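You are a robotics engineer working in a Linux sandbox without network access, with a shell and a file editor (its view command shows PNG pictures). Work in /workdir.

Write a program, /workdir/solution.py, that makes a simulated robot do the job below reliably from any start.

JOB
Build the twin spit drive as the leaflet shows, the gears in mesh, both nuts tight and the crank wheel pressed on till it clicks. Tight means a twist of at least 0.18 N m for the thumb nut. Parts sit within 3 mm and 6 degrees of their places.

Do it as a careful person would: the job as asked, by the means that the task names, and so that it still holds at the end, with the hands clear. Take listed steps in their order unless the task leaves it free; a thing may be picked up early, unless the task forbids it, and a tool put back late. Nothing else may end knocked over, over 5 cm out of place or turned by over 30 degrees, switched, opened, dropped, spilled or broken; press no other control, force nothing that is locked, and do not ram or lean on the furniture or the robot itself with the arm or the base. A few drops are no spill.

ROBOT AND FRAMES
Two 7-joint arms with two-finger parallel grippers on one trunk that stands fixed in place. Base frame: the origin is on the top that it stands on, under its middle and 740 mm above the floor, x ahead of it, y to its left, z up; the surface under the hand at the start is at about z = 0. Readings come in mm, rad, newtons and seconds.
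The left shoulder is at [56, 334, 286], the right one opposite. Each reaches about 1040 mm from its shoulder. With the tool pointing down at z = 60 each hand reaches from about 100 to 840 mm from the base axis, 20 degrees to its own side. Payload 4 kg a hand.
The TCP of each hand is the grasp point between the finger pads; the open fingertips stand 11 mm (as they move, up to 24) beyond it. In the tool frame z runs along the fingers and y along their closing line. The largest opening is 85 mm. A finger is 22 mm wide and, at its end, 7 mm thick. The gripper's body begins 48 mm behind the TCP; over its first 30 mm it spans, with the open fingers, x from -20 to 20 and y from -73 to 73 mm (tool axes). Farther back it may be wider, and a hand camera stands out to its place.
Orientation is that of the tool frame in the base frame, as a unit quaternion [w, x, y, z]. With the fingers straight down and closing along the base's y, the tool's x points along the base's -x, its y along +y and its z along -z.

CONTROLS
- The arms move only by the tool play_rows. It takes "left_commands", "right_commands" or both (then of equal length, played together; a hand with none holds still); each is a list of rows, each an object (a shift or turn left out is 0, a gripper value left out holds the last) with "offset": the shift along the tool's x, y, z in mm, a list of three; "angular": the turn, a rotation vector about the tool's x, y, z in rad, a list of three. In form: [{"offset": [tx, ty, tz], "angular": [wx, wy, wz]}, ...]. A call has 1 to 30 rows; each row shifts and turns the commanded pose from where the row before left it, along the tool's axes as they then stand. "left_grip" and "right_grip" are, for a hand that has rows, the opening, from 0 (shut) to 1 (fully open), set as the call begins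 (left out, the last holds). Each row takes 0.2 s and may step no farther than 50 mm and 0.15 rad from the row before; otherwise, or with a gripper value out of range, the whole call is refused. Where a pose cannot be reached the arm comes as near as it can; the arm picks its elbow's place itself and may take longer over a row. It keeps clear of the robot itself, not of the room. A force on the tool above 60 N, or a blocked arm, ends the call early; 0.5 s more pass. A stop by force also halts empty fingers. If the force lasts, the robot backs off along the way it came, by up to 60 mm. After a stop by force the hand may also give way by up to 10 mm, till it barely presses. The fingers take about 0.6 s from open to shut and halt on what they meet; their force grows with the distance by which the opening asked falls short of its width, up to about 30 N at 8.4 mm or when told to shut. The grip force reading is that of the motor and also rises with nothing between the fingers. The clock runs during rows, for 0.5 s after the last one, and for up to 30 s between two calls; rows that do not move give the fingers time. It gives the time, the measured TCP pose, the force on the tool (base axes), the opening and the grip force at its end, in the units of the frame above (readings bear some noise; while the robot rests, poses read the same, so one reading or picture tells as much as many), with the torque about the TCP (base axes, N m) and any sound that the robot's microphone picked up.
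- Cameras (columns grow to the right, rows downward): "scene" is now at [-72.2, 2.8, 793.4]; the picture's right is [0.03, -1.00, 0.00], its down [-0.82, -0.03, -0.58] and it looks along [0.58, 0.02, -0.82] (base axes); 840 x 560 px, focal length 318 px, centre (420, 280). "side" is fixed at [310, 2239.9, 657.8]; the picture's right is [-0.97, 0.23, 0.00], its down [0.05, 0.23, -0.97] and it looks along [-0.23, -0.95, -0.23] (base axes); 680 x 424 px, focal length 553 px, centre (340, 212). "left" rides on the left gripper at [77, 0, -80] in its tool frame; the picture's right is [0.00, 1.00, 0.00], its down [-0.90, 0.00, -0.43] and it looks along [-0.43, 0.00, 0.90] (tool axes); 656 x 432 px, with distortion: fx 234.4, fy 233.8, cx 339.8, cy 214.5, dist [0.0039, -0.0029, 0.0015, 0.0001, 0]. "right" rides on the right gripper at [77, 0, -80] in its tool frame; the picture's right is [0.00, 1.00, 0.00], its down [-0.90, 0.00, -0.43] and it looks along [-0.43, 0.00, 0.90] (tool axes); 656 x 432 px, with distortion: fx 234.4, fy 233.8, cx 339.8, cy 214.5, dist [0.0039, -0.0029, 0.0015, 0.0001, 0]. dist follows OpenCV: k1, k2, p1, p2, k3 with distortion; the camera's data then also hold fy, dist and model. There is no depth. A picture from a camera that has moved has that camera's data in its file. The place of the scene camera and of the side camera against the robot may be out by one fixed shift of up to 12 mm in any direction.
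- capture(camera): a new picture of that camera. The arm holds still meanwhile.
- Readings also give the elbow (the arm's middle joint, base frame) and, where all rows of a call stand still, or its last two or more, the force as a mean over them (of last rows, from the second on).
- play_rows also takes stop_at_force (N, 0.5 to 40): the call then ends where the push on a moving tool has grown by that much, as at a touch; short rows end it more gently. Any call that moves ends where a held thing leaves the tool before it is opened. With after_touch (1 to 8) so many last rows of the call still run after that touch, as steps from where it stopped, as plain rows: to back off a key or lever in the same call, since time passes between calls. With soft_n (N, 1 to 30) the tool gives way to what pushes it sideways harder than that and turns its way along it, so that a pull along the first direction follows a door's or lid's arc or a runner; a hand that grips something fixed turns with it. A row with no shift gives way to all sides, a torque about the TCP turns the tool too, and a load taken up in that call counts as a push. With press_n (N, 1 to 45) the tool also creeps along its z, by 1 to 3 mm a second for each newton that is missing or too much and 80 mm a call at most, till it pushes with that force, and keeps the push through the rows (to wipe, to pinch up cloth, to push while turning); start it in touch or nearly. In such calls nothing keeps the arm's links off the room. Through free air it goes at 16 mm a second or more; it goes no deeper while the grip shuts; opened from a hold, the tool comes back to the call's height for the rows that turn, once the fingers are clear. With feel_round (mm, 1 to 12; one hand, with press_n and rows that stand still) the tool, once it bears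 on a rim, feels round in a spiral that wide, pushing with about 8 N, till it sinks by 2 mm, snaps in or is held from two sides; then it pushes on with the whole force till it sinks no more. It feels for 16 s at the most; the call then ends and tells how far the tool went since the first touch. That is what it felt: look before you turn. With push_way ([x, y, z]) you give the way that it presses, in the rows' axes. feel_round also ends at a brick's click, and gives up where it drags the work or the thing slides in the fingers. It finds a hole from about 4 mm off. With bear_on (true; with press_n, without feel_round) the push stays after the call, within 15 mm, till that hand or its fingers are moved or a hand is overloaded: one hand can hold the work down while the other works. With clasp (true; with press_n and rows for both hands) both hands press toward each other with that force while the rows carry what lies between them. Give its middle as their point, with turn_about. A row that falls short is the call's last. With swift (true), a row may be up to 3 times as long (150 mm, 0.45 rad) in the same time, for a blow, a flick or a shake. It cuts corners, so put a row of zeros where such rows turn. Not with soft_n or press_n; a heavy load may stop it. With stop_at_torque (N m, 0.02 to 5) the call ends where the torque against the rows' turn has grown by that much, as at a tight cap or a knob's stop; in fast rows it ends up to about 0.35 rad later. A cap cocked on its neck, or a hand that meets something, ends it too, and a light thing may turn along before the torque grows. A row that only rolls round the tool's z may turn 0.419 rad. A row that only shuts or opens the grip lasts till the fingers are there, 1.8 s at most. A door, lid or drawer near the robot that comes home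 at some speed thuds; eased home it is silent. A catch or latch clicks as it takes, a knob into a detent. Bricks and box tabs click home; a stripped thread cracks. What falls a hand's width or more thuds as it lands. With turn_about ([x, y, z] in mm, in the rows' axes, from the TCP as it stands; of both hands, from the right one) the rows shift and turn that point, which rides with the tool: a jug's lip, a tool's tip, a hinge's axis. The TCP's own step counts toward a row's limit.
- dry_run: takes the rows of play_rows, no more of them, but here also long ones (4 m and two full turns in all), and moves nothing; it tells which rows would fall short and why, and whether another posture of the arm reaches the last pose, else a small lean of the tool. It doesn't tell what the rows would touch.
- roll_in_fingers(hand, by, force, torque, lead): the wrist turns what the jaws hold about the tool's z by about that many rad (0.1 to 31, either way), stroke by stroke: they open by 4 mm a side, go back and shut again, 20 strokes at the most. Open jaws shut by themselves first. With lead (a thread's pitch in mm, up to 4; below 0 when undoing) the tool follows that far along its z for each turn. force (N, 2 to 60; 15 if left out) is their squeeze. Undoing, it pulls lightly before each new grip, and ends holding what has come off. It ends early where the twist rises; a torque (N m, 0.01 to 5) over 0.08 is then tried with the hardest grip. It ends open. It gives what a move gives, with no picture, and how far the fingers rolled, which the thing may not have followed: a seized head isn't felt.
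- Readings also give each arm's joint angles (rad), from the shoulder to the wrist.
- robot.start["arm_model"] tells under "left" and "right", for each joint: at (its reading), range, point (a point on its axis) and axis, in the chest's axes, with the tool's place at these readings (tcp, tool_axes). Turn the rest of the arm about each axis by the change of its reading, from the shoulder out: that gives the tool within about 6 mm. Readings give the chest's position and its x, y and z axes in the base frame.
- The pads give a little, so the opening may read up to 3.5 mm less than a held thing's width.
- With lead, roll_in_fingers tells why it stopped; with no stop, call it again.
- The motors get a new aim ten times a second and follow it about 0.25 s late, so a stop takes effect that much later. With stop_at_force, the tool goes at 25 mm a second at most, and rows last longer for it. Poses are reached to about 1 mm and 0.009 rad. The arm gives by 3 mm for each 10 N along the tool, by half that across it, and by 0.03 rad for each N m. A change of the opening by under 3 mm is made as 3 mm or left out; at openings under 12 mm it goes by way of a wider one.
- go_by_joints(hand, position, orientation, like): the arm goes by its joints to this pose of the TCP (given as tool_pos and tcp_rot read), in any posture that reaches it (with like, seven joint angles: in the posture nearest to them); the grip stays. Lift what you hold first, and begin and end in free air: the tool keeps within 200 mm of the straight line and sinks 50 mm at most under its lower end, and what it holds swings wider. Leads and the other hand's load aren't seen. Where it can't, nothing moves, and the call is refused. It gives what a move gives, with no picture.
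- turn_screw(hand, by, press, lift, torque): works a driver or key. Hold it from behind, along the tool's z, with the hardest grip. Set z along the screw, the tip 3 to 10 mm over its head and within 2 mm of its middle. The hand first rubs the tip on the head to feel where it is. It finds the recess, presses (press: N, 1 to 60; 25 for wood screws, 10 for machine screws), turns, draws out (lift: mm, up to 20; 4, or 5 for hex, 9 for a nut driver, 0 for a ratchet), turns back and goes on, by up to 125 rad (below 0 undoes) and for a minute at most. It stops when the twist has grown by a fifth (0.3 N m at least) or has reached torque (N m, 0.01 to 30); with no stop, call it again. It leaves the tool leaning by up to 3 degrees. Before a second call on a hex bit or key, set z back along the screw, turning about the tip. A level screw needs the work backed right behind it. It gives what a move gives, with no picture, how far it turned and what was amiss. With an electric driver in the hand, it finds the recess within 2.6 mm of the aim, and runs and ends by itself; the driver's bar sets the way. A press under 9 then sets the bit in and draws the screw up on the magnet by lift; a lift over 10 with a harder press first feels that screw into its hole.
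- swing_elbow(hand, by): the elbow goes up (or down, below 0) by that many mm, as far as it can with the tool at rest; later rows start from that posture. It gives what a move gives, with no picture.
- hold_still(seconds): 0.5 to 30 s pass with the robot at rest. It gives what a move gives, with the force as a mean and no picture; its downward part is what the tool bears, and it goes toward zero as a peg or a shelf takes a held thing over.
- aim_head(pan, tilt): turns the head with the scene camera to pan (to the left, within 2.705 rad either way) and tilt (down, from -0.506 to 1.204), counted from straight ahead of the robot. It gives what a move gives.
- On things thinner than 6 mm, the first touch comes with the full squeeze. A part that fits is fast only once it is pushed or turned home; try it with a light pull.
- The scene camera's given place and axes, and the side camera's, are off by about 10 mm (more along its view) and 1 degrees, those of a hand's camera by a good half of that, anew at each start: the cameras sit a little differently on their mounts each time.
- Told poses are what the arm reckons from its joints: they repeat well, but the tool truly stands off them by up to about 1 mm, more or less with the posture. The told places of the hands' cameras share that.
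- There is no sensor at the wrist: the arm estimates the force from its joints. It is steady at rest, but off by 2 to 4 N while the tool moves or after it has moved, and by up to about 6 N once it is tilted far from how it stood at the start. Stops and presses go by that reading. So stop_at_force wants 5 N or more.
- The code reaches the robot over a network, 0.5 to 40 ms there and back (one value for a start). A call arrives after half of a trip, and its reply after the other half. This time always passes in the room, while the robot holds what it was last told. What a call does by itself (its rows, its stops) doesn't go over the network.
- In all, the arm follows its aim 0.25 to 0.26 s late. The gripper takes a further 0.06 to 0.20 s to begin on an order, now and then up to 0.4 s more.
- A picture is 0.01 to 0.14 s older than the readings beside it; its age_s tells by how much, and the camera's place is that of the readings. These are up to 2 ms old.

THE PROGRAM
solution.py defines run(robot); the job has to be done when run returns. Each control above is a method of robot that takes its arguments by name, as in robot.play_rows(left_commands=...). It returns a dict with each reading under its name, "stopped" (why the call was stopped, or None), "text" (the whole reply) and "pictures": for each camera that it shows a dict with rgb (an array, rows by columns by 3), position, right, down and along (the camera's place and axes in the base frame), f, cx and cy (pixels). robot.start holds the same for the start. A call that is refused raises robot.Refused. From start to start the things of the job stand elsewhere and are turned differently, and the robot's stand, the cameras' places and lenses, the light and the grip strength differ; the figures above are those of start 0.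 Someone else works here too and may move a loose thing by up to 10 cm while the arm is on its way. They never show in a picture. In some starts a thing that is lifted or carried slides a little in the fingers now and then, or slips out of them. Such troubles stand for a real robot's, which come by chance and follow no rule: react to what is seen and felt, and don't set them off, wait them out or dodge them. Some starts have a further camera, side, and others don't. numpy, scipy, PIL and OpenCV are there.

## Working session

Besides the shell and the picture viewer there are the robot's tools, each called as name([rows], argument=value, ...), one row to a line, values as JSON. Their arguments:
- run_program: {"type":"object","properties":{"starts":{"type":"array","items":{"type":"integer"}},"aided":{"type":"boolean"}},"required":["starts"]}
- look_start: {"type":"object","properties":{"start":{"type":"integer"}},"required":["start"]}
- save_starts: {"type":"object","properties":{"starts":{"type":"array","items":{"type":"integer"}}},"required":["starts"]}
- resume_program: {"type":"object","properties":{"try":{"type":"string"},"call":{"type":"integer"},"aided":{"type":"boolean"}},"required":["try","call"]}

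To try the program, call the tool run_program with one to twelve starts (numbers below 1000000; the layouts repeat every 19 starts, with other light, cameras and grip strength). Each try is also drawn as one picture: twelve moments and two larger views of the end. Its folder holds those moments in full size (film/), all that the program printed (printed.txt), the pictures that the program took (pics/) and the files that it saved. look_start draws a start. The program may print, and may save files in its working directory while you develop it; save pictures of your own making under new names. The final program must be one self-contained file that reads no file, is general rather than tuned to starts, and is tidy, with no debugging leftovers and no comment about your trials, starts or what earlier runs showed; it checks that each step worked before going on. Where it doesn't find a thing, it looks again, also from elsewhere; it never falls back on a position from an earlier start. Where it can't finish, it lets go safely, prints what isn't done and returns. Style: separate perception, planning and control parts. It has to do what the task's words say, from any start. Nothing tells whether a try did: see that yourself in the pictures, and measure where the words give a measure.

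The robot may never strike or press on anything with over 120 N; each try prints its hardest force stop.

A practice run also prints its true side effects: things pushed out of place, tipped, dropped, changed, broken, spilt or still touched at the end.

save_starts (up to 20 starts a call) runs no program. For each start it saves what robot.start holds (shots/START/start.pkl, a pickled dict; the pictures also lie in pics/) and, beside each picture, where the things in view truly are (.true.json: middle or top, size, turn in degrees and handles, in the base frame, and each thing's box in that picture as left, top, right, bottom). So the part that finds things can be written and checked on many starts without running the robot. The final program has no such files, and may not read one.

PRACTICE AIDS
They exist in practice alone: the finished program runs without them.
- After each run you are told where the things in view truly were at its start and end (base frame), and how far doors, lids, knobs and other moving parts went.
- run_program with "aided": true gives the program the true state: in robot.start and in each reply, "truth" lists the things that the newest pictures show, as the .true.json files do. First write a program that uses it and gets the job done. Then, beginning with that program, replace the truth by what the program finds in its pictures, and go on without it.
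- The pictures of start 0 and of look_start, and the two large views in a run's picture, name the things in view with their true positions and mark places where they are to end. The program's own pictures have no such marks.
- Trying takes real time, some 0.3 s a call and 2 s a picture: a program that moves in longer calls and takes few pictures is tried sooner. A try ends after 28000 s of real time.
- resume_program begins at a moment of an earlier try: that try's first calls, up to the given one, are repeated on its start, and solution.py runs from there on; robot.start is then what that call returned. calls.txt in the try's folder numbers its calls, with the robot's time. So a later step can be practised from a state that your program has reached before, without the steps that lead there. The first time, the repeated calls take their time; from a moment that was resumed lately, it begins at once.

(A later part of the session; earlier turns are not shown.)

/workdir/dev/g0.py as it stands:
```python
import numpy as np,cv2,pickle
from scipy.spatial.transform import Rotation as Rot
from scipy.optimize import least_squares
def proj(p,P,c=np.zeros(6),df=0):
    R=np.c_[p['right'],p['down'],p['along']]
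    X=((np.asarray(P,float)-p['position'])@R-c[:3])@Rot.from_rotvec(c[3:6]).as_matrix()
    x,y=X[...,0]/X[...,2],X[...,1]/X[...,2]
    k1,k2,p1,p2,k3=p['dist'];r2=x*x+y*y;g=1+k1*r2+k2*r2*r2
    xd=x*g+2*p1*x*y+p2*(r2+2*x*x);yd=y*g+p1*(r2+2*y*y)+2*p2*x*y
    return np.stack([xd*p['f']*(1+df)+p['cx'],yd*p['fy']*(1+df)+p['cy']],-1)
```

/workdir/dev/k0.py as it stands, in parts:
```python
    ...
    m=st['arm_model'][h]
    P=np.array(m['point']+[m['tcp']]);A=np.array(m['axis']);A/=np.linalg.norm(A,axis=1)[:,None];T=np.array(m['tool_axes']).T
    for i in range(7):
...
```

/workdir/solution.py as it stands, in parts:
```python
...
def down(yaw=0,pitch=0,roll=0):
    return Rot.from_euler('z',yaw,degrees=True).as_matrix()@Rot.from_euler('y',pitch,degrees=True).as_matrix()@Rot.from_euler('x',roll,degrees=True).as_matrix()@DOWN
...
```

View /workdir/v/a.png

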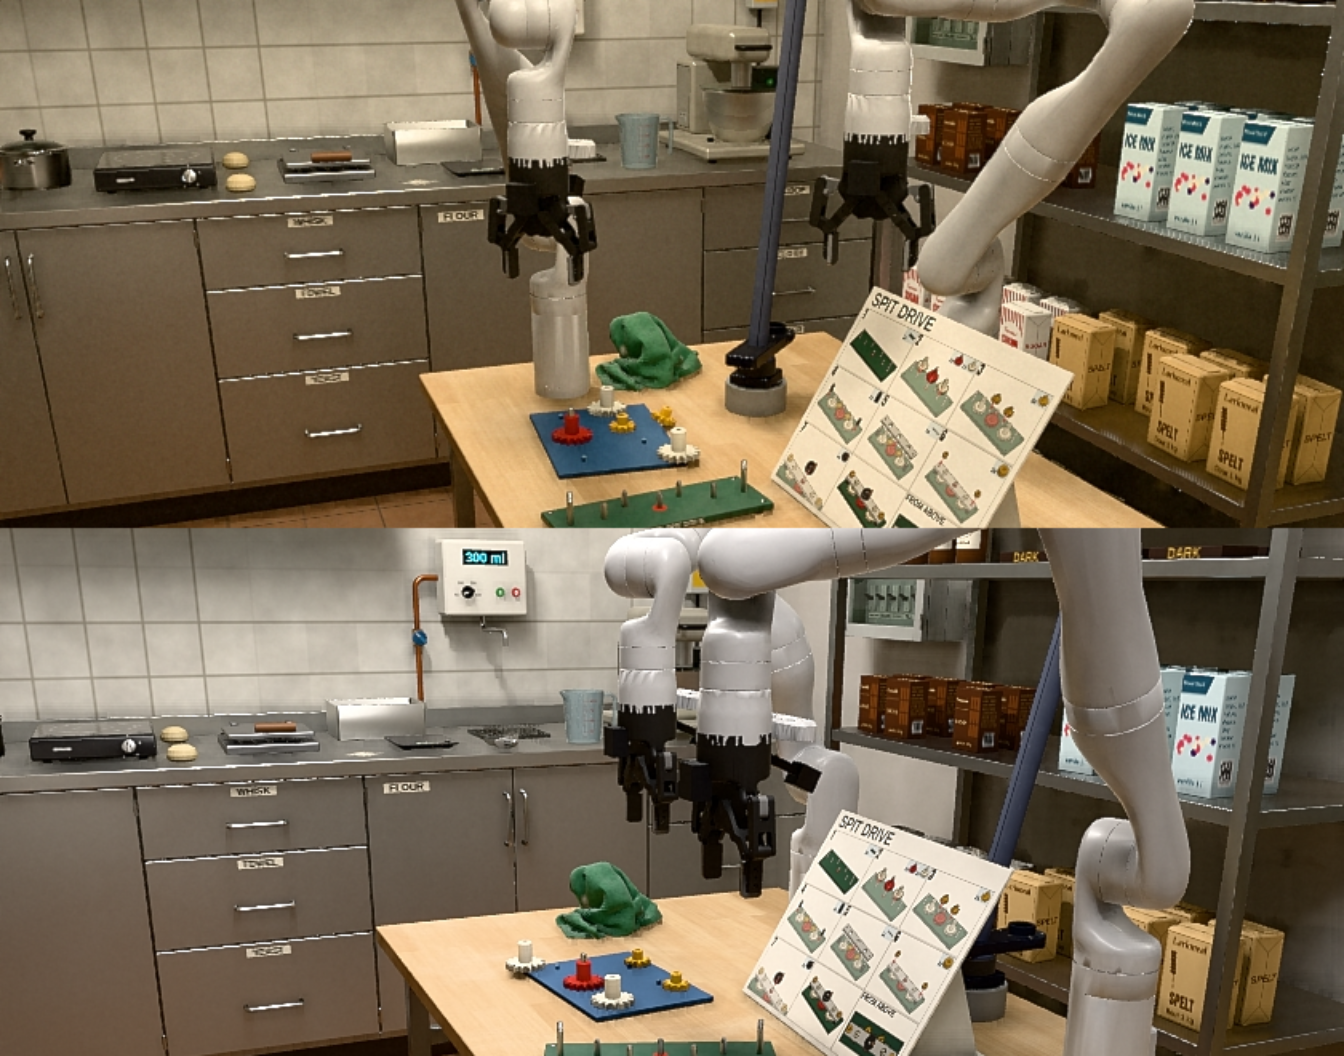

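```bash
cd /workdir; mkdir -p src; cat > src/00_head.py <<'E'
"""Builds the twin spit drive: gears, sleeves, bridge, thumb nuts and crank wheel, in the leaflet's order.

The file has five parts: geometry, perception, planning, control and the job itself.
Lengths are in mm, angles in rad, forces in N; places are in the robot's base frame.
"""
from dataclasses import dataclass, field

import cv2
import numpy as np
from scipy import ndimage
from scipy.optimize import least_squares
from scipy.spatial.transform import Rotation

HANDS = ("left", "right")
X, Y, Z = np.eye(3)


E
cat > src/10_geometry.py <<'E'
# ======================================================================================
# Geometry
# ======================================================================================

def unit(v):
    v = np.asarray(v, float)
    return v / np.maximum(np.linalg.norm(v, axis=-1, keepdims=True), 1e-12)


def norm(v):
    return np.linalg.norm(v, axis=-1)


def wrap(angle, period=2 * np.pi):
    """The angle nearest to zero that equals the given one up to whole periods."""
    return (angle + period / 2) % period - period / 2


def turn(vector):
    """Rotation matrix of a rotation vector."""
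    return Rotation.from_rotvec(np.array(vector, float)).as_matrix()


def turn_vector(matrix):
    return Rotation.from_matrix(matrix).as_rotvec()


def turn_onto(a, b):
    """The smallest rotation that takes direction a to direction b."""
    a, b = unit(a), unit(b)
    axis = np.cross(a, b)
    if norm(axis) < 1e-9:
        return np.eye(3) if a @ b > 0 else turn(np.pi * unit(np.cross(a, [0.6, 0.8, 0.01])))
    return turn(unit(axis) * np.arctan2(norm(axis), a @ b))


def heading(angle):
    return np.stack([np.cos(angle), np.sin(angle), np.zeros_like(angle, float)], -1)


def azimuth(v):
    return np.arctan2(v[..., 1], v[..., 0])


class Pose:
    """A rigid frame: its origin p and its axes as the columns of R."""

    def __init__(self, p=(0.0, 0.0, 0.0), R=None):
        self.p = np.array(p, float)
        self.R = np.eye(3) if R is None else np.array(R, float)

    def __matmul__(self, other):
        return Pose(self(other.p), self.R @ other.R)

    def __call__(self, points):
        return np.asarray(points, float) @ self.R.T + self.p

    def local(self, points):
        return (np.asarray(points, float) - self.p) @ self.R

    def inverse(self):
        return Pose(-self.p @ self.R, self.R.T)

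    def shifted(self, by):
        return Pose(self.p + by, self.R)

    def raised(self, by):
        return self.shifted(Z * by)

    def at_height(self, z):
        return self.raised(z - self.p[2])

    def nudged(self, step):
        """Shifted by step[:3] and turned by step[3:], both along its own axes."""
        return self @ Pose(step[:3], turn(step[3:6]))

    def spun(self, angle):
        return Pose(self.p, self.R @ turn(Z * angle))

    def towards(self, other, share):
        return Pose(self.p + share * (other.p - self.p), self.R @ turn(share * turn_vector(self.R.T @ other.R)))

    def gap(self, other):
        """Distance and angle to another frame."""
        return norm(other.p - self.p), norm(turn_vector(self.R.T @ other.R))

    @property
    def axis(self):
        return self.R[:, 2]

    @property
    def tilt(self):
        return float(np.arccos(np.clip(self.R[2, 2], -1, 1)))

    @property
    def yaw(self):
        return float(azimuth(self.R[:, 0]))


def pointing_down(yaw, pitch=0.0):
    """Tool axes for fingers that point down. The camera sits opposite to the yaw's direction;
    a positive pitch leans the hand away from the camera, which lifts the camera."""
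    return turn(Z * yaw) @ turn(Y * pitch) @ np.diag([-1.0, 1.0, -1.0])


E
cat > src/40_kinematics.py <<'E'
class ArmModel:
    """Forward and inverse kinematics of one arm, for many postures at once."""

    def __init__(self, model, chest):
        points = chest(np.array(model["point"] + [model["tcp"]]))
        axes = unit(np.array(model["axis"]) @ chest.R.T)
        tool = chest.R @ np.array(model["tool_axes"]).T
        for i, angle in enumerate(model["at"]):
            back = turn(-axes[i] * angle)
            points[i + 1:] = (points[i + 1:] - points[i]) @ back.T + points[i]
            axes[i + 1:] = axes[i + 1:] @ back.T
            tool = back @ tool
        self.points, self.axes, self.tool = points, axes, turn(turn_vector(tool))
        self.low, self.high = np.array(model["range"]).T
        self.signs = np.sign(axes[:, 1] + axes[:, 2])
        self.shoulder = np.array([*points[0, :2], points[1, 2]])
        self.upper, self.fore, self.hand = np.diff(points[[1, 3, 5, 7], 2])

    def forward(self, q):
        """The joints' points with the TCP last, the joints' axes, and the tool's axes."""
        q = np.atleast_2d(q)
        R = np.broadcast_to(np.eye(3), (len(q), 3, 3))
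        points, axes = [np.broadcast_to(self.points[0], (len(q), 3))], []
        for i in range(7):
            axes.append(R @ self.axes[i])
            R = R @ turn(q[:, i, None] * self.axes[i])
            points.append(points[-1] + R @ (self.points[i + 1] - self.points[i]))
        return np.stack(points, 1), np.stack(axes, 1), R @ self.tool

    def pose(self, q):
        points, _, R = self.forward(q)
        return Pose(points[0, 7], R[0])

    def settle(self, q, p, R, rounds=6):
        """The postures nearest to q that put the tool at p, R, and which of them do so within range."""
        q = np.array(q, float)
        for left in range(rounds, -1, -1):
            points, axes, tool = self.forward(q)
            error = np.concatenate([(p - points[:, 7]) / 300, turn_vector(R @ tool.transpose(0, 2, 1))], 1)
            if not left:
                return q, (norm(error) < 0.004) & (self.margin(q) > 0)
            J = np.concatenate([np.cross(axes, points[:, 7:] - points[:, :7]) / 300, axes], 2)
            step = (J @ np.linalg.solve(J.transpose(0, 2, 1) @ J + 1e-4 * np.eye(6), error[..., None]))[..., 0]
            q += step / np.maximum(1, np.abs(step).max(1, keepdims=True) / 0.4)

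    def margin(self, q):
        return np.minimum(q - self.low, self.high - q).min(-1)

    def postures(self, p, R, swivels):
        """All postures for the tool poses p, R with the elbow swung by the swivels from its highest place.
        Returns them with the number of the pose that each belongs to."""
        which = np.repeat(np.arange(len(p)), len(swivels))
        swivel = np.tile(swivels, len(p))[:, None]
        line = p[which] - self.hand * R[which][:, :, 2] - self.shoulder
        near = norm(line) < self.upper + self.fore - 2
        which, swivel, line = which[near], swivel[near], line[near]
        if not len(which):
            return np.zeros((0, 7)), which
        span, along = norm(line)[:, None], unit(line)
        foot = np.minimum((self.upper ** 2 - self.fore ** 2 + span ** 2) / (2 * span), self.upper - 0.1)
        side = unit(np.cross(Z, along))
        out = np.cos(swivel) * np.cross(along, side) + np.sin(swivel) * side
        elbow = foot * along + np.sqrt(self.upper ** 2 - foot ** 2) * out
        upper, fore = unit(elbow), unit(line - elbow)
        hinge = unit(np.cross(upper, fore))
        bend = np.arccos(np.clip((upper * fore).sum(1), -1, 1))[:, None]
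        shoulder = np.stack([np.cross(hinge, upper), hinge, upper], 2)
        wrist = np.stack([np.cross(hinge, fore), hinge, fore], 1) @ R[which] @ self.tool.T
        q = np.concatenate([np.concatenate([a, bend, b], 1)
                            for a in self._ball_angles(shoulder) for b in self._ball_angles(wrist)])
        q, which = wrap(q * self.signs), np.tile(which, 4)
        fit = self.margin(q) > -0.05
        if not fit.any():
            return np.zeros((0, 7)), which[fit]
        q, ok = self.settle(q[fit], p[which[fit]], R[which[fit]], 4)
        return q[ok], which[fit][ok]

    @staticmethod
    def _ball_angles(R):
        """Both sets of z-y-z angles of rotations."""
        first = np.arctan2(R[:, 1, 2], R[:, 0, 2])
        middle = np.arccos(np.clip(R[:, 2, 2], -1, 1))
        last = np.arctan2(R[:, 2, 1], -R[:, 2, 0])
        return np.stack([first, middle, last], 1), np.stack([first + np.pi, -middle, last + np.pi], 1)


E
cat > dev/e3.py <<'E'
import time,pickle
def q2R(q): return Rotation.from_quat([q[1],q[2],q[3],q[0]]).as_matrix()
def R2q(R):
    q=Rotation.from_matrix(R).as_quat(); return [float(q[3]),float(q[0]),float(q[1]),float(q[2])]
def run(robot):
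    np.set_printoptions(precision=3,suppress=True,linewidth=150)
    S=robot.start; st={'r':S}; shots=[]
    chest=Pose(S['chest position'])
    A={h:ArmModel(S['arm_model'][h],chest) for h in HANDS}
    def pose(h): return Pose(st['r'][h+'_tool_pos'],q2R(st['r'][h+'_tcp_rot']))
    def go(h,P,show=False):
        q0=np.array(st['r'][h+'_joint angles'])
        q,w=A[h].postures(P.p[None],P.R[None],np.linspace(-.6,.6,5))
        if not len(q): print('no ik');return False
        el=A[h].forward(q)[0][:,3,2]
        c=-el/30+np.abs(q-q0)[:,:6].sum(1)*.3+(A[h].margin(q)<.2)*10+(q[:,1]<0)*5+(q[:,5]<0)*5
        q=q[c.argmin()]
        t=time.time();c0=st['r']['clock']
        try: st['r']=r=robot.go_by_joints(hand=h,position=P.p.tolist(),orientation=R2q(P.R),like=q.tolist())
        except robot.Refused as e: print('refused',e);return False
        print('go',h,'dq',round(np.abs(q-q0).max(),2),'err',pose(h).p-P.p,round(pose(h).gap(P)[1],4),'qerr',round(np.abs(r[h+'_joint angles']-q).max(),3),'dt',round(r['clock']-c0,1),'real',round(time.time()-t,1),r['stopped'],'fk',A[h].pose(r[h+'_joint angles']).p-pose(h).p)
        if show: print(r['text'][:300])
        return True
    def rows(h,R,**k):
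        t=time.time();c0=st['r']['clock']
        st['r']=r=robot.play_rows(**{h+'_commands':R},**k)
        print('rows',len(R),R[0],r[h+'_tool_pos'],r[h+'_tcp_rot'],r[h+'_force'],r[h+'_grip_width'],'dt',round(r['clock']-c0,1),'real',round(time.time()-t,1))
        return r
    def snap(c,tag):
        t=time.time()
        r=robot.capture(camera=c);shots.append((tag,c,r,st['r']))
        if len(shots)<3:print('snap',time.time()-t)
    T=S['truth'];g=lambda n:[t for t in T if t['name']==n]
    c=np.array(g('spit drive plate')[0]['centre'])
    go('left',Pose([450,420,300],pointing_down(0)),True)
    go('right',Pose([450,-100,250],pointing_down(0.5)))
    h='right'
    rows(h,[{}]);rows(h,[{}]*3)
    for i in range(6): rows(h,[{'offset':[.3,0,0]}])
    for i in range(4): rows(h,[{'offset':[0,-.5,0]}])
    for i in range(3): rows(h,[{'offset':[0,0,.5]}])
    rows(h,[{'offset':[0,0,40]}]*2);rows(h,[{}]);rows(h,[{}])
    rows(h,[{'offset':[0,0,-40]}]*2);rows(h,[{}]);rows(h,[{}])
    for i in range(4): rows(h,[{'angular':[0,0.004,0]}])
    print(robot.dry_run(right_commands=[{'offset':[-600,0,0]},{'offset':[600,0,0]},{'offset':[450,100,0]}]))
    def view(h,pt,dist,R,tag):
        along=R@unit([-.43,0,.9]);cam=np.array(pt)-along*dist
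        if go(h,Pose(cam-R@[77,0,-80.],R)):
            st['r']=robot.play_rows(**{h+'_commands':[{}]});snap(h,tag)
    c[2]=15
    for yaw,pitch,d in[(0,0,260),(0,.4,240),(.8,0,220),(1.4,0,210),(1.4,.45,200),(1.4,.8,230),(2.2,0,220),(3,.2,240),(-.8,0,220),(-1.6,0,210),(-1.6,-.3,230),(-1.6,.5,210),(-2.4,.3,230)]:
        view('right',c,d,pointing_down(yaw,pitch),'plate')
    go('right',Pose([450,-120,200],pointing_down(0)))
    for gr in(1,.7,.5,.33,.24,0):
        rows('right',[{}]*3,right_grip=gr);snap('right',('grip',gr))
    rows('right',[{}]*3,right_grip=1)
    go('left',Pose([450,130,170],pointing_down(-np.pi/2,-1.1)))
    for yaw in(0,np.pi/2):
      go('right',Pose([450,-60,200],pointing_down(yaw)))
      for gr in(1,.33):
        rows('right',[{}]*3,right_grip=gr);snap('left',('other',gr))
    rows('right',[{}]*3,right_grip=1)
    go('left',Pose([450,420,300],pointing_down(0)))
    go('right',Pose([450,-120,200],pointing_down(0)))
    for n in['drive gear','spit gear','idler gear']:
        t=g(n)[-1]
        for yaw,pitch,d in[(0,0.3,160),(1.5,-.3,170),(-1.2,0,170)]: view('right',t['centre'],d,pointing_down(yaw,pitch),n)
    go('right',Pose([450,-420,300],pointing_down(0)))
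    go('left',Pose([450,420,200],pointing_down(0)))
    for yaw,pitch,d in[(0,0,200),(0,.4,170),(.8,0,170),(1.6,.4,170),(2.4,0,170),(3,.2,170),(-.8,0,170),(-1.6,0,170),(-1.6,-.3,190),(-2.4,.3,170)]:
        view('left',[500,330,15],d,pointing_down(yaw,pitch),'board')
    pickle.dump(shots,open('shots.pkl','wb'))
E
cat src/00* src/10* src/40* dev/e3.py > solution.py
```

```text
(no output)
```

run_program(starts=[16], aided=true)

```text
start 16: the program ran to its end; ended at 321 s after 151 calls; force stops 0; side effects: none; picture: runs/004_start16/film.png
truly, at the start (base frame, mm): spit drive plate middle [488.0, 31.0, 30.0], turned -20.0 degrees; spit gear middle [529.0, -404.0, 31.0], turned 41.0 degrees; idler gear middle [366.0, -349.0, 23.0], turned -137.0 degrees; drive gear middle [476.0, -284.0, 35.0], turned 96.0 degrees; idler gear middle [356.0, -222.0, 22.0], turned -27.0 degrees; spit gear middle [466.0, -192.0, 31.0], turned 96.0 degrees; spacer sleeve middle [523.0, 184.0, 23.0], turned -116.0 degrees; spacer sleeve middle [472.0, 416.0, 23.0], turned 101.0 degrees; bearing bridge middle [443.0, 307.0, 24.0], turned 99.0 degrees; thumb nut middle [554.0, 362.0, 17.0], turned -35.0 degrees; thumb nut middle [546.0, 278.0, 17.0], turned 22.0 degrees; crank wheel middle [533.0, 437.0, 27.0], turned -53.0 degrees; bridge board middle [500.0, 316.0, 10.0], turned 99.0 degrees; gear board middle [427.0, -290.0, 9.0], turned 96.0 degrees; spit drive leaflet middle [180.0, 24.0, 133.0], turned 86.0 degrees
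truly, at the end (base frame, mm): spit drive plate middle [488.0, 31.0, 30.0], turned -20.0 degrees; spit gear middle [529.0, -404.0, 31.0], turned 41.0 degrees; idler gear middle [366.0, -349.0, 23.0], turned -137.0 degrees; drive gear middle [476.0, -284.0, 35.0], turned 96.0 degrees; idler gear middle [356.0, -222.0, 22.0], turned -27.0 degrees; spit gear middle [466.0, -192.0, 31.0], turned 96.0 degrees; spacer sleeve middle [523.0, 184.0, 23.0], turned -116.0 degrees; spacer sleeve middle [472.0, 416.0, 23.0], turned 101.0 degrees; bearing bridge middle [443.0, 307.0, 24.0], turned 99.0 degrees; thumb nut middle [554.0, 362.0, 17.0], turned -35.0 degrees; thumb nut middle [546.0, 278.0, 17.0], turned 22.0 degrees; crank wheel middle [533.0, 437.0, 27.0], turned -53.0 degrees; bridge board middle [500.0, 316.0, 10.0], turned 99.0 degrees; heater guard middle [355.0, 292.0, -170.0], turned 90.0 degrees; gear board middle [427.0, -290.0, 9.0], turned 96.0 degrees; plate board middle [305.0, 210.0, -177.0], turned 90.0 degrees
0.001] [-0.4, 0.7, -0.2] 85.0 dt 1.6 real 0.8
go left dq 2.27 err [ 0.  -0.1 -0.2] 0.0049 qerr 0.037 dt 7.2 real 4.7 None fk [ 0.375  0.097 -0.083]
go right dq 4.81 err [-0.1  0.5 -0.1] 0.0066 qerr 0.059 dt 14.5 real 8.7 None fk [0.486 0.603 0.152]
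go right dq 0.6 err [ 0.112 -0.6   -0.422] 0.0041 qerr 0.03 dt 2.3 real 2.0 None fk [0.398 0.284 0.364]
go right dq 3.96 err [-0.317  0.096 -0.111] 0.0019 qerr 0.024 dt 12.1 real 6.9 None fk [-0.444  0.42  -0.187]
go right dq 2.97 err [-0.445 -0.439 -0.292] 0.0046 qerr 0.03 dt 9.2 real 5.9 None fk [ 0.401 -0.042  0.594]
go right dq 0.85 err [0.012 0.2   0.078] 0.0041 qerr 0.005 dt 3.2 real 2.0 None fk [-0.084  0.635  0.139]
go right dq 3.99 err [ 0.083 -0.204 -0.311] 0.0031 qerr 0.021 dt 12.1 real 6.9 None fk [0.009 0.09  0.337]
go right dq 2.93 err [ 0.055  0.161 -0.192] 0.0034 qerr 0.042 dt 9.0 real 5.2 None fk [ 0.644 -0.181  0.157]
go right dq 1.02 err [-0.588 -0.1    0.278] 0.0041 qerr 0.017 dt 3.6 real 2.1 None fk [ 0.176 -0.2    0.15 ]
go right dq 4.3 err [ 0.083 -0.304  0.089] 0.0041 qerr 0.064 dt 12.9 real 7.5 None fk [-0.785  0.08  -0.032]
go right dq 3.24 err [-0.345 -0.039 -0.192] 0.0058 qerr 0.042 dt 10.0 real 7.0 None fk [-0.018 -0.213 -0.011]
go right dq 4.25 err [-0.2  0.6  0.2] 0.0075 qerr 0.005 dt 13.0 real 7.2 None fk [-0.327 -0.396 -0.075]
go left dq 0.29 err [ 0.4 -0.6 -0.5] 0.0057 qerr 0.008 dt 1.6 real 1.3 None fk [-0.769 -0.251 -0.304]
go left dq 0.2 err [-0.18  -0.6   -0.861] 0.0092 qerr 0.014 dt 1.3 real 1.1 None fk [ 0.065 -0.569  0.546]
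go left dq 0.64 err [-0.4    0.1   -0.252] 0.0021 qerr 0.004 dt 2.6 real 1.9 None fk [ 0.134  0.333 -0.041]
go left dq 5.49 err [0.413 0.237 0.508] 0.0055 qerr 0.07 dt 16.4 real 9.4 None fk [ 0.402 -0.478  0.066]
go left dq 0.62 err [-0.666 -0.186  0.148] 0.0031 qerr 0.007 dt 2.3 real 1.7 None fk [ 0.157 -0.614  0.19 ]
go left dq 1.5 err [ 0.038 -0.108  0.208] 0.0045 qerr 0.007 dt 5.1 real 3.3 None fk [-0.012  0.135  0.056]
go left dq 0.49 err [-0.263  0.229  0.109] 0.0031 qerr 0.002 dt 2.1 real 1.5 None fk [-0.447 -0.223 -0.033]
go left dq 2.61 err [-0.087 -0.437 -0.292] 0.0039 qerr 0.019 dt 8.2 real 5.0 None fk [ 0.072 -0.043  0.073]
go left dq 0.81 err [ 0.408 -0.489 -0.092] 0.004 qerr 0.011 dt 3.2 real 2.3 None fk [-0.241 -0.287 -0.042]
go left dq 0.53 err [ 0.174 -0.198 -0.003] 0.0044 qerr 0.007 dt 2.2 real 1.5 None fk [-0.27  -0.243  0.023]
go left dq 1.01 err [ 0.309 -0.354  0.584] 0.004 qerr 0.039 dt 3.5 real 2.1 None fk [-0.142 -0.167  0.017]
```

```bash
cd /workdir; cut -c1-330 runs/004_start16/printed.txt | grep -v "^[a-z]*_[a-z_ ]*:" | head -62
```

```text
go left dq 5.22 err [-0.3  0.2  0. ] 0.0035 qerr 0.004 dt 15.7 real 10.6 None fk [-0.219  0.022 -0.311]
clock: 15.7
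go right dq 0.41 err [ 0.2 -0.3 -0.1] 0.0065 qerr 0.009 dt 1.8 real 1.5 None fk [-0.124  0.495  0.27 ]
rows 1 {} [450.1, -100.4, 249.9] [-0.001, -0.245, 0.969, 0.002] [-0.1, -1.3, 0.9] 85.0 dt 0.7 real 0.5
rows 3 {} [450.1, -100.3, 249.9] [-0.001, -0.245, 0.969, 0.002] [-0.2, -1.3, 0.8] 85.0 dt 1.1 real 0.7
rows 1 {'offset': [0.3, 0, 0]} [450.1, -100.4, 249.9] [-0.001, -0.245, 0.969, 0.002] [-0.3, -1.4, 0.9] 85.0 dt 0.7 real 0.4
rows 1 {'offset': [0.3, 0, 0]} [449.3, -99.9, 250.0] [-0.001, -0.245, 0.969, 0.002] [-0.6, -1.6, 1.2] 85.0 dt 0.8 real 0.4
rows 1 {'offset': [0.3, 0, 0]} [449.4, -100.1, 250.0] [-0.001, -0.245, 0.969, 0.002] [-0.7, -1.7, 1.2] 85.0 dt 0.7 real 0.7
rows 1 {'offset': [0.3, 0, 0]} [448.9, -101.0, 250.1] [-0.001, -0.245, 0.969, 0.002] [-0.3, -1.3, 1.6] 85.0 dt 0.7 real 0.4
rows 1 {'offset': [0.3, 0, 0]} [448.9, -101.0, 250.1] [-0.001, -0.245, 0.969, 0.002] [-0.3, -1.3, 1.6] 85.0 dt 0.7 real 0.4
rows 1 {'offset': [0.3, 0, 0]} [448.9, -101.0, 250.1] [-0.001, -0.245, 0.969, 0.002] [-0.2, -1.4, 1.6] 85.0 dt 0.7 real 0.5
rows 1 {'offset': [0, -0.5, 0]} [448.9, -101.0, 250.1] [-0.001, -0.245, 0.969, 0.002] [-0.3, -1.4, 1.6] 85.0 dt 0.7 real 0.5
rows 1 {'offset': [0, -0.5, 0]} [448.4, -101.8, 249.9] [-0.001, -0.245, 0.969, 0.002] [-0.2, -1.0, 1.5] 85.0 dt 0.8 real 0.5
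rows 1 {'offset': [0, -0.5, 0]} [449.6, -102.5, 250.2] [-0.001, -0.245, 0.969, 0.002] [-0.4, -0.9, 1.2] 85.0 dt 0.7 real 0.5
rows 1 {'offset': [0, -0.5, 0]} [449.6, -102.4, 250.1] [-0.001, -0.245, 0.969, 0.002] [-0.3, -0.9, 1.2] 85.0 dt 0.7 real 0.9
rows 1 {'offset': [0, 0, 0.5]} [449.6, -102.4, 250.2] [-0.001, -0.245, 0.969, 0.002] [-0.3, -0.9, 1.2] 85.0 dt 0.7 real 0.7
rows 1 {'offset': [0, 0, 0.5]} [449.5, -102.1, 248.8] [-0.001, -0.245, 0.969, 0.002] [-0.6, -0.7, 1.2] 85.0 dt 0.7 real 0.6
rows 1 {'offset': [0, 0, 0.5]} [449.5, -102.1, 248.8] [-0.001, -0.245, 0.969, 0.002] [-0.6, -0.8, 1.2] 85.0 dt 0.7 real 0.5
rows 2 {'offset': [0, 0, 40]} [448.7, -102.4, 168.5] [-0.002, -0.245, 0.969, 0.001] [0.3, -0.2, -0.1] 85.0 dt 1.0 real 0.6
rows 1 {} [448.9, -102.9, 168.2] [-0.001, -0.245, 0.969, 0.002] [0.0, -0.7, -0.6] 85.0 dt 0.7 real 0.6
rows 1 {} [449.0, -102.9, 168.3] [-0.001, -0.245, 0.969, 0.002] [0.0, -0.7, -0.6] 85.0 dt 0.7 real 0.6
rows 2 {'offset': [0, 0, -40]} [449.2, -102.1, 249.0] [0.0, -0.245, 0.969, 0.002] [1.3, 0.5, -0.6] 85.0 dt 1.1 real 1.4
rows 1 {} [449.2, -102.2, 248.6] [-0.001, -0.245, 0.969, 0.002] [1.3, 0.6, -0.6] 85.0 dt 0.7 real 0.5
rows 1 {} [449.1, -102.2, 248.6] [-0.001, -0.245, 0.969, 0.002] [1.4, 0.7, -0.7] 85.0 dt 0.7 real 0.4
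rows 1 {'angular': [0, 0.004, 0]} [449.1, -102.2, 248.6] [-0.001, -0.245, 0.969, 0.002] [1.4, 0.6, -0.7] 85.0 dt 0.7 real 0.4
rows 1 {'angular': [0, 0.004, 0]} [449.1, -102.2, 248.6] [-0.004, -0.25, 0.968, -0.002] [1.2, 0.5, 0.0] 85.0 dt 0.7 real 0.5
rows 1 {'angular': [0, 0.004, 0]} [449.2, -102.1, 248.6] [-0.004, -0.25, 0.968, -0.002] [1.2, 0.6, 0.0] 85.0 dt 0.7 real 0.6
rows 1 {'angular': [0, 0.004, 0]} [449.4, -102.0, 248.7] [-0.01, -0.249, 0.968, -0.003] [1.0, 0.3, 0.4] 85.0 dt 0.8 real 0.5
{'stopped': None, 'text': 'right hand would fall short: row 1, 2, 3 (row 1: joint 7 at its end (1 is at the shoulder); short by 373.0 mm and 0.0 rad; no clear posture reaches the last pose from here; it does with the tool turned by [-0.454, -0.244, 0.0] rad about the base axes)', 'right hand would fall short': 'row 1, 2, 3 (row 
go right dq 1.04 err [-0.114  0.3   -0.099] 0.0049 qerr 0.028 dt 3.3 real 1.8 None fk [ 0.756 -0.181 -0.331]
snap 1.150956630706787
go right dq 0.74 err [ 0.499 -0.4    0.121] 0.0029 qerr 0.056 dt 2.6 real 1.6 None fk [0.291 0.776 0.708]
snap 0.6924130916595459
go right dq 5.35 err [ 0.431  0.299 -0.107] 0.0069 qerr 0.022 dt 16.1 real 8.7 None fk [-0.047  0.44   0.612]
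go right dq 0.6 err [-0.2    0.434 -0.784] 0.0021 qerr 0.005 dt 2.5 real 1.6 None fk [ 0.097 -0.183 -0.055]
go right dq 0.82 err [-0.116  0.12  -0.27 ] 0.0048 qerr 0.038 dt 2.8 real 1.8 None fk [ 1.413 -0.533  0.477]
no ik
go right dq 0.88 err [-0.1   -0.275  0.493] 0.007 qerr 0.03 dt 3.3 real 2.1 None fk [ 0.793 -0.827  0.196]
go right dq 0.55 err [0.18  0.332 0.511] 0.0045 qerr 0.004 dt 2.3 real 1.3 None fk [ 0.118 -0.352 -0.164]
go right dq 2.66 err [ 0.031  0.001 -0.407] 0.0046 qerr 0.038 dt 8.4 real 4.7 None fk [-0.628  0.092 -0.498]
go right dq 0.76 err [ 0.405 -0.025  0.016] 0.0037 qerr 0.007 dt 2.9 real 2.0 None fk [-0.124  0.078  0.06 ]
go right dq 0.54 err [-0.118  0.174  0.113] 0.0044 qerr 0.003 dt 2.2 real 1.6 None fk [ 0.252 -0.794 -0.227]
go right dq 1.13 err [-0.314 -0.003  0.232] 0.0036 qerr 0.035 dt 4.0 real 2.6 None fk [-0.21   0.434 -0.258]
go right dq 1.71 err [-0.615 -0.039 -0.481] 0.0049 qerr 0.006 dt 5.7 real 3.3 None fk [ 0.552 -0.11   0.229]
go right dq 2.58 err [ 0.1 -0.2  0.6] 0.0028 qerr 0.045 dt 8.1 real 5.0 None fk [-0.649 -0.157 -0.471]
rows 3 {} [450.2, -120.0, 200.3] [0.001, 0.0, 1.0, 0.001] [-1.0, -0.8, -0.1] 85.0 dt 1.1 real 0.9
rows 3 {} [450.2, -120.0, 200.3] [0.001, 0.0, 1.0, 0.001] [-1.0, -0.8, 0.0] 60.1 dt 1.5 real 1.0
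rows 3 {} [450.2, -120.0, 200.3] [0.001, 0.0, 1.0, 0.001] [-1.0, -0.8, 0.0] 42.1 dt 1.4 real 0.8
rows 3 {} [450.2, -120.0, 200.3] [0.001, 0.0, 1.0, 0.001] [-1.0, -0.8, 0.1] 28.1 dt 1.5 real 0.8
rows 3 {} [450.2, -120.0, 200.3] [0.001, 0.0, 1.0, 0.001] [-0.9, -0.9, 0.1] 19.9 dt 1.4 real 0.7
rows 3 {} [450.2, -120.0, 200.3] [0.001, 0.0, 1.0, 0.001] [-0.9, -0.8, 0.1] 0.0 dt 1.5 real 1.5
rows 3 {} [450.2, -120.0, 200.3] [0.001, 0.0, 1.0, 0.001] [-0.9, -0.8, 0.0] 84.6 dt 1.8 real 1.0
go left dq 2.27 err [-0.1 -0.1 -0.2] 0.0015 qerr 0.018 dt 7.2 real 4.6 None fk [ 0.101  0.473 -0.057]
go right dq 0.14 err [0.4 0.3 0.2] 0.002 qerr 0.03 dt 1.0 real 1.1 None fk [-0.11  -0.496 -0.452]
rows 3 {} [450.3, -60.1, 200.3] [0.001, 0.0, 1.0, 0.001] [0.2, -0.8, 0.2] 84.6 dt 1.1 real 0.7
rows 3 {} [450.4, -60.1, 200.3] [0.001, 0.0, 1.0, 0.001] [0.2, -0.8, 0.2] 28.5 dt 1.6 real 0.9
go right dq 4.7 err [ 0.1 -0.7 -0.4] 0.004 qerr 0.03 dt 14.2 real 8.0 None fk [ 1.052 -0.31   0.306]
rows 3 {} [450.0, -60.6, 199.6] [0.001, -0.706, 0.708, -0.001] [-0.5, 0.8, -0.1] 85.0 dt 1.5 real 1.1
rows 3 {} [450.0, -60.6, 199.6] [0.001, -0.706, 0.708, -0.001] [-0.4, 0.8, -0.2] 28.1 dt 1.7 real 0.9
rows 3 {} [450.0, -60.6, 199.6] [0.001, -0.706, 0.708, -0.001] [-0.4, 0.7, -0.2] 85.0 dt 1.6 real 0.8
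go left dq 2.27 err [ 0.  -0.1 -0.2] 0.0049 qerr 0.037 dt 7.2 real 4.7 None fk [ 0.375  0.097 -0.083]
go right dq 4.81 err [-0.1  0.5 -0.1] 0.0066 qerr 0.059 dt 14.5 real 8.7 None fk [0.486 0.603 0.152]
```

```bash
cd /workdir; python3 -c "
import pickle,cv2,numpy as np
S=pickle.load(open('runs/004_start16/shots.pkl','rb'))
print([(i,s[0]) for i,s in enumerate(S)])
ims=[s[2]['pictures'][s[1]]['rgb'][...,::-1] for s in S]
g=lambda a:(255*(a/255.)**.6).astype('u1')
cv2.imwrite('v/a.png',g(np.vstack([np.hstack([ims[18],ims[19],ims[20]]),np.hstack([ims[21],ims[15],ims[17]])])))
"
```

```text
[(0, 'plate'), (1, 'plate'), (2, 'plate'), (3, 'plate'), (4, 'plate'), (5, 'plate'), (6, 'plate'), (7, 'plate'), (8, 'plate'), (9, 'plate'), (10, 'plate'), (11, 'plate'), (12, ('grip', 1)), (13, ('grip', 0.7)), (14, ('grip', 0.5)), (15, ('grip', 0.33)), (16, ('grip', 0.24)), (17, ('grip', 0)), (18, ('other', 1)), (19, ('other', 0.33)), (20, ('other', 1)), (21, ('other', 0.33)), (22, 'drive gear'), (23, 'drive gear'), (24, 'drive gear'), (25, 'spit gear'), (26, 'spit gear'), (27, 'spit gear'), (28, 'idler gear'), (29, 'idler gear'), (30, 'idler gear'), (31, 'board'), (32, 'board'), (33, 'board'), (34, 'board'), (35, 'board'), (36, 'board'), (37, 'board'), (38, 'board'), (39, 'board'), (40, 'board')]
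```

View /workdir/v/a.png

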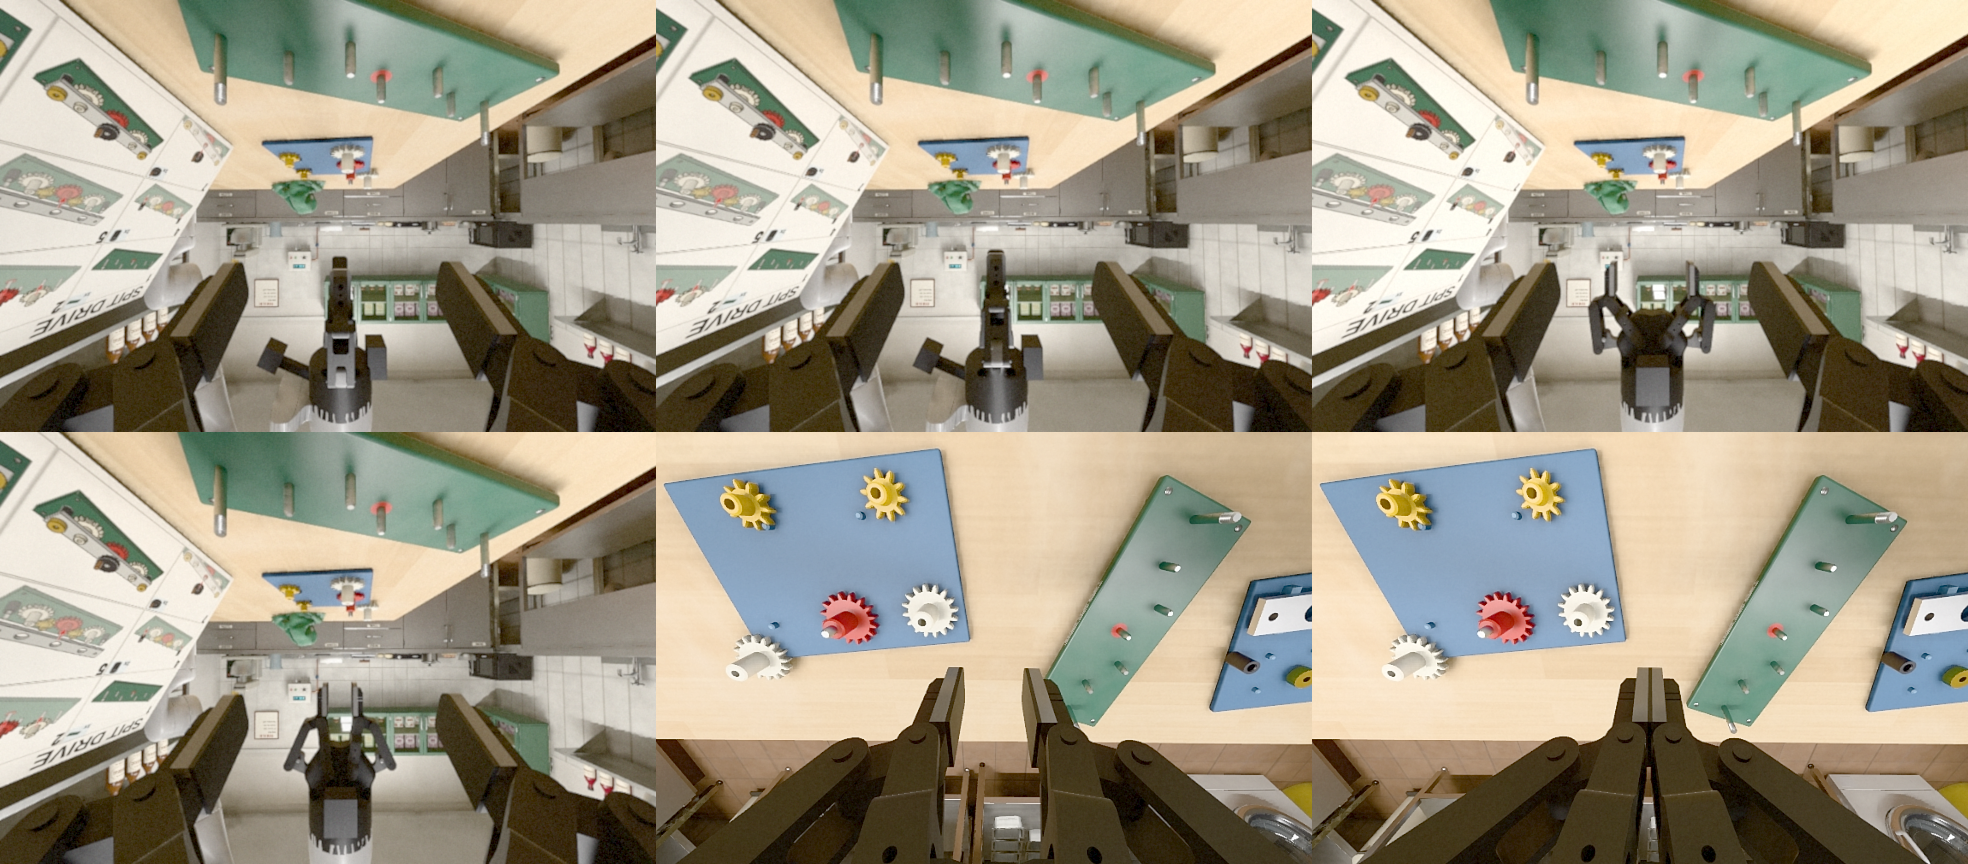

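```bash
cd /workdir; cat > dev/m1.py <<'E'
# bundle adjustment of small features on the plate, from clicks found automatically
import sys;sys.path.insert(0,'dev')
from g0 import *
np.set_printoptions(precision=3,suppress=True,linewidth=150)
S=pickle.load(open('runs/004_start16/shots.pkl','rb'))
P=[s[2]['pictures'][s[1]] for s in S[:12]]
def W(x,L):
    c,s=np.cos(x[3]),np.sin(x[3]);return np.asarray(L,float)@np.array([[c,s,0],[-s,c,0],[0,0,1]])+x[:3]
def prof(im,u,n,L):
    t=np.arange(-L,L+.01,.25);g=u[:,None]+t[None,:,None]*n[:,None]
    return t,cv2.remap(im,g[...,0].astype('f4'),g[...,1].astype('f4'),cv2.INTER_CUBIC)
x=np.r_[488,31,14,np.radians(-20),np.zeros(6),0,0,0]
from scipy.ndimage import gaussian_filter1d
for L in (14,8,4,3,3):
    obs=[]
    for p in P:
        im=p['rgb'].astype('f4');ch=im[...,0]-im[...,1]*.9
        eye=(p['position']-x[:3]);c,s=np.cos(x[3]),np.sin(x[3]);e=np.array([c*eye[0]+s*eye[1],-s*eye[0]+c*eye[1]])
        for ax,sg in((0,1),(0,-1),(1,1),(1,-1)):
            half=(145,52)
            if e[ax]*sg>half[ax]-5: continue
            t=np.linspace(-half[1-ax]+6,half[1-ax]-6,30);Q=np.zeros((30,3));Q[:,ax]=sg*half[ax];Q[:,1-ax]=t
            T=np.zeros(3);T[1-ax]=1;O=np.zeros(3);O[ax]=sg
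            u=proj(p,W(x,Q),x[4:10]);d=proj(p,W(x,Q+T),x[4:10])-u;n=d[:,::-1]*[1,-1];n/=np.linalg.norm(n,axis=1)[:,None]
            n*=np.sign(((proj(p,W(x,Q+O),x[4:10])-u)*n).sum(1))[:,None]
            tt,pr=prof(ch,u,n,L);g=gaussian_filter1d(pr,3,axis=1,order=1,mode='nearest');k=g.argmax(1)
            ok=(g.max(1)>2)&(u[:,1]<235)&(u[:,1]>5)&(u[:,0]>5)&(u[:,0]<650)|((g.max(1)>3)&(np.abs(u[:,0]-340)<80))
            obs.append((p,Q[ok],O,u[ok]+n[ok]*tt[k][ok,None],n[ok],ax))
    def res(x):
        return np.concatenate([((proj(p,W(x,Q+O*x[10+ax]),x[4:10],x[12])-u)*n).sum(1) for p,Q,O,u,n,ax in obs])
    r=least_squares(res,x,loss='soft_l1',f_scale=.5,x_scale=[1,1,1,.01,1,1,1,.01,.01,.01,1,1,.01]);x=r.x
    print(x,np.median(np.abs(r.fun)),len(r.fun))
pickle.dump(x,open('/tmp/x.pkl','wb'))
k=4
out=[]
for z in(0,22,46):
    gx,gy=np.meshgrid(np.arange(-150,150,1/k),np.arange(40,-57,-1/k));acc=[]
    for p in P:
        u=proj(p,W(x,np.stack([gx,gy,gx*0+z],-1)),x[4:10],x[12]).astype('f4')
        acc.append(cv2.remap(p['rgb'],u[...,0],u[...,1],cv2.INTER_CUBIC))
    out.append(np.median(acc,0).astype('u1')[...,::-1])
cv2.imwrite('v/a.png',np.vstack(out))
E
python3 dev/m1.py
```

```text
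[487.888  30.95   13.161  -0.355   1.29    5.89   14.81   -0.01    0.006  -0.014  -3.02   -1.097   0.007] 0.21730423417883038 826
[487.761  31.017  13.146  -0.357   0.496   5.829  13.634  -0.011   0.008  -0.013  -1.042  -0.494   0.001] 0.13385176534076065 1031
[487.759  31.018  13.115  -0.357   0.566   5.796  13.636  -0.012   0.008  -0.013  -1.093  -0.521   0.002] 0.14131210261659705 1022
[487.765  31.013  13.104  -0.357   0.608   5.848  13.781  -0.011   0.008  -0.013  -1.027  -0.498   0.001] 0.1379008101582806 1015
[487.76   31.017  13.088  -0.357   0.62    5.899  13.707  -0.011   0.008  -0.013  -0.9    -0.452   0.   ] 0.1452907989071764 1015
```

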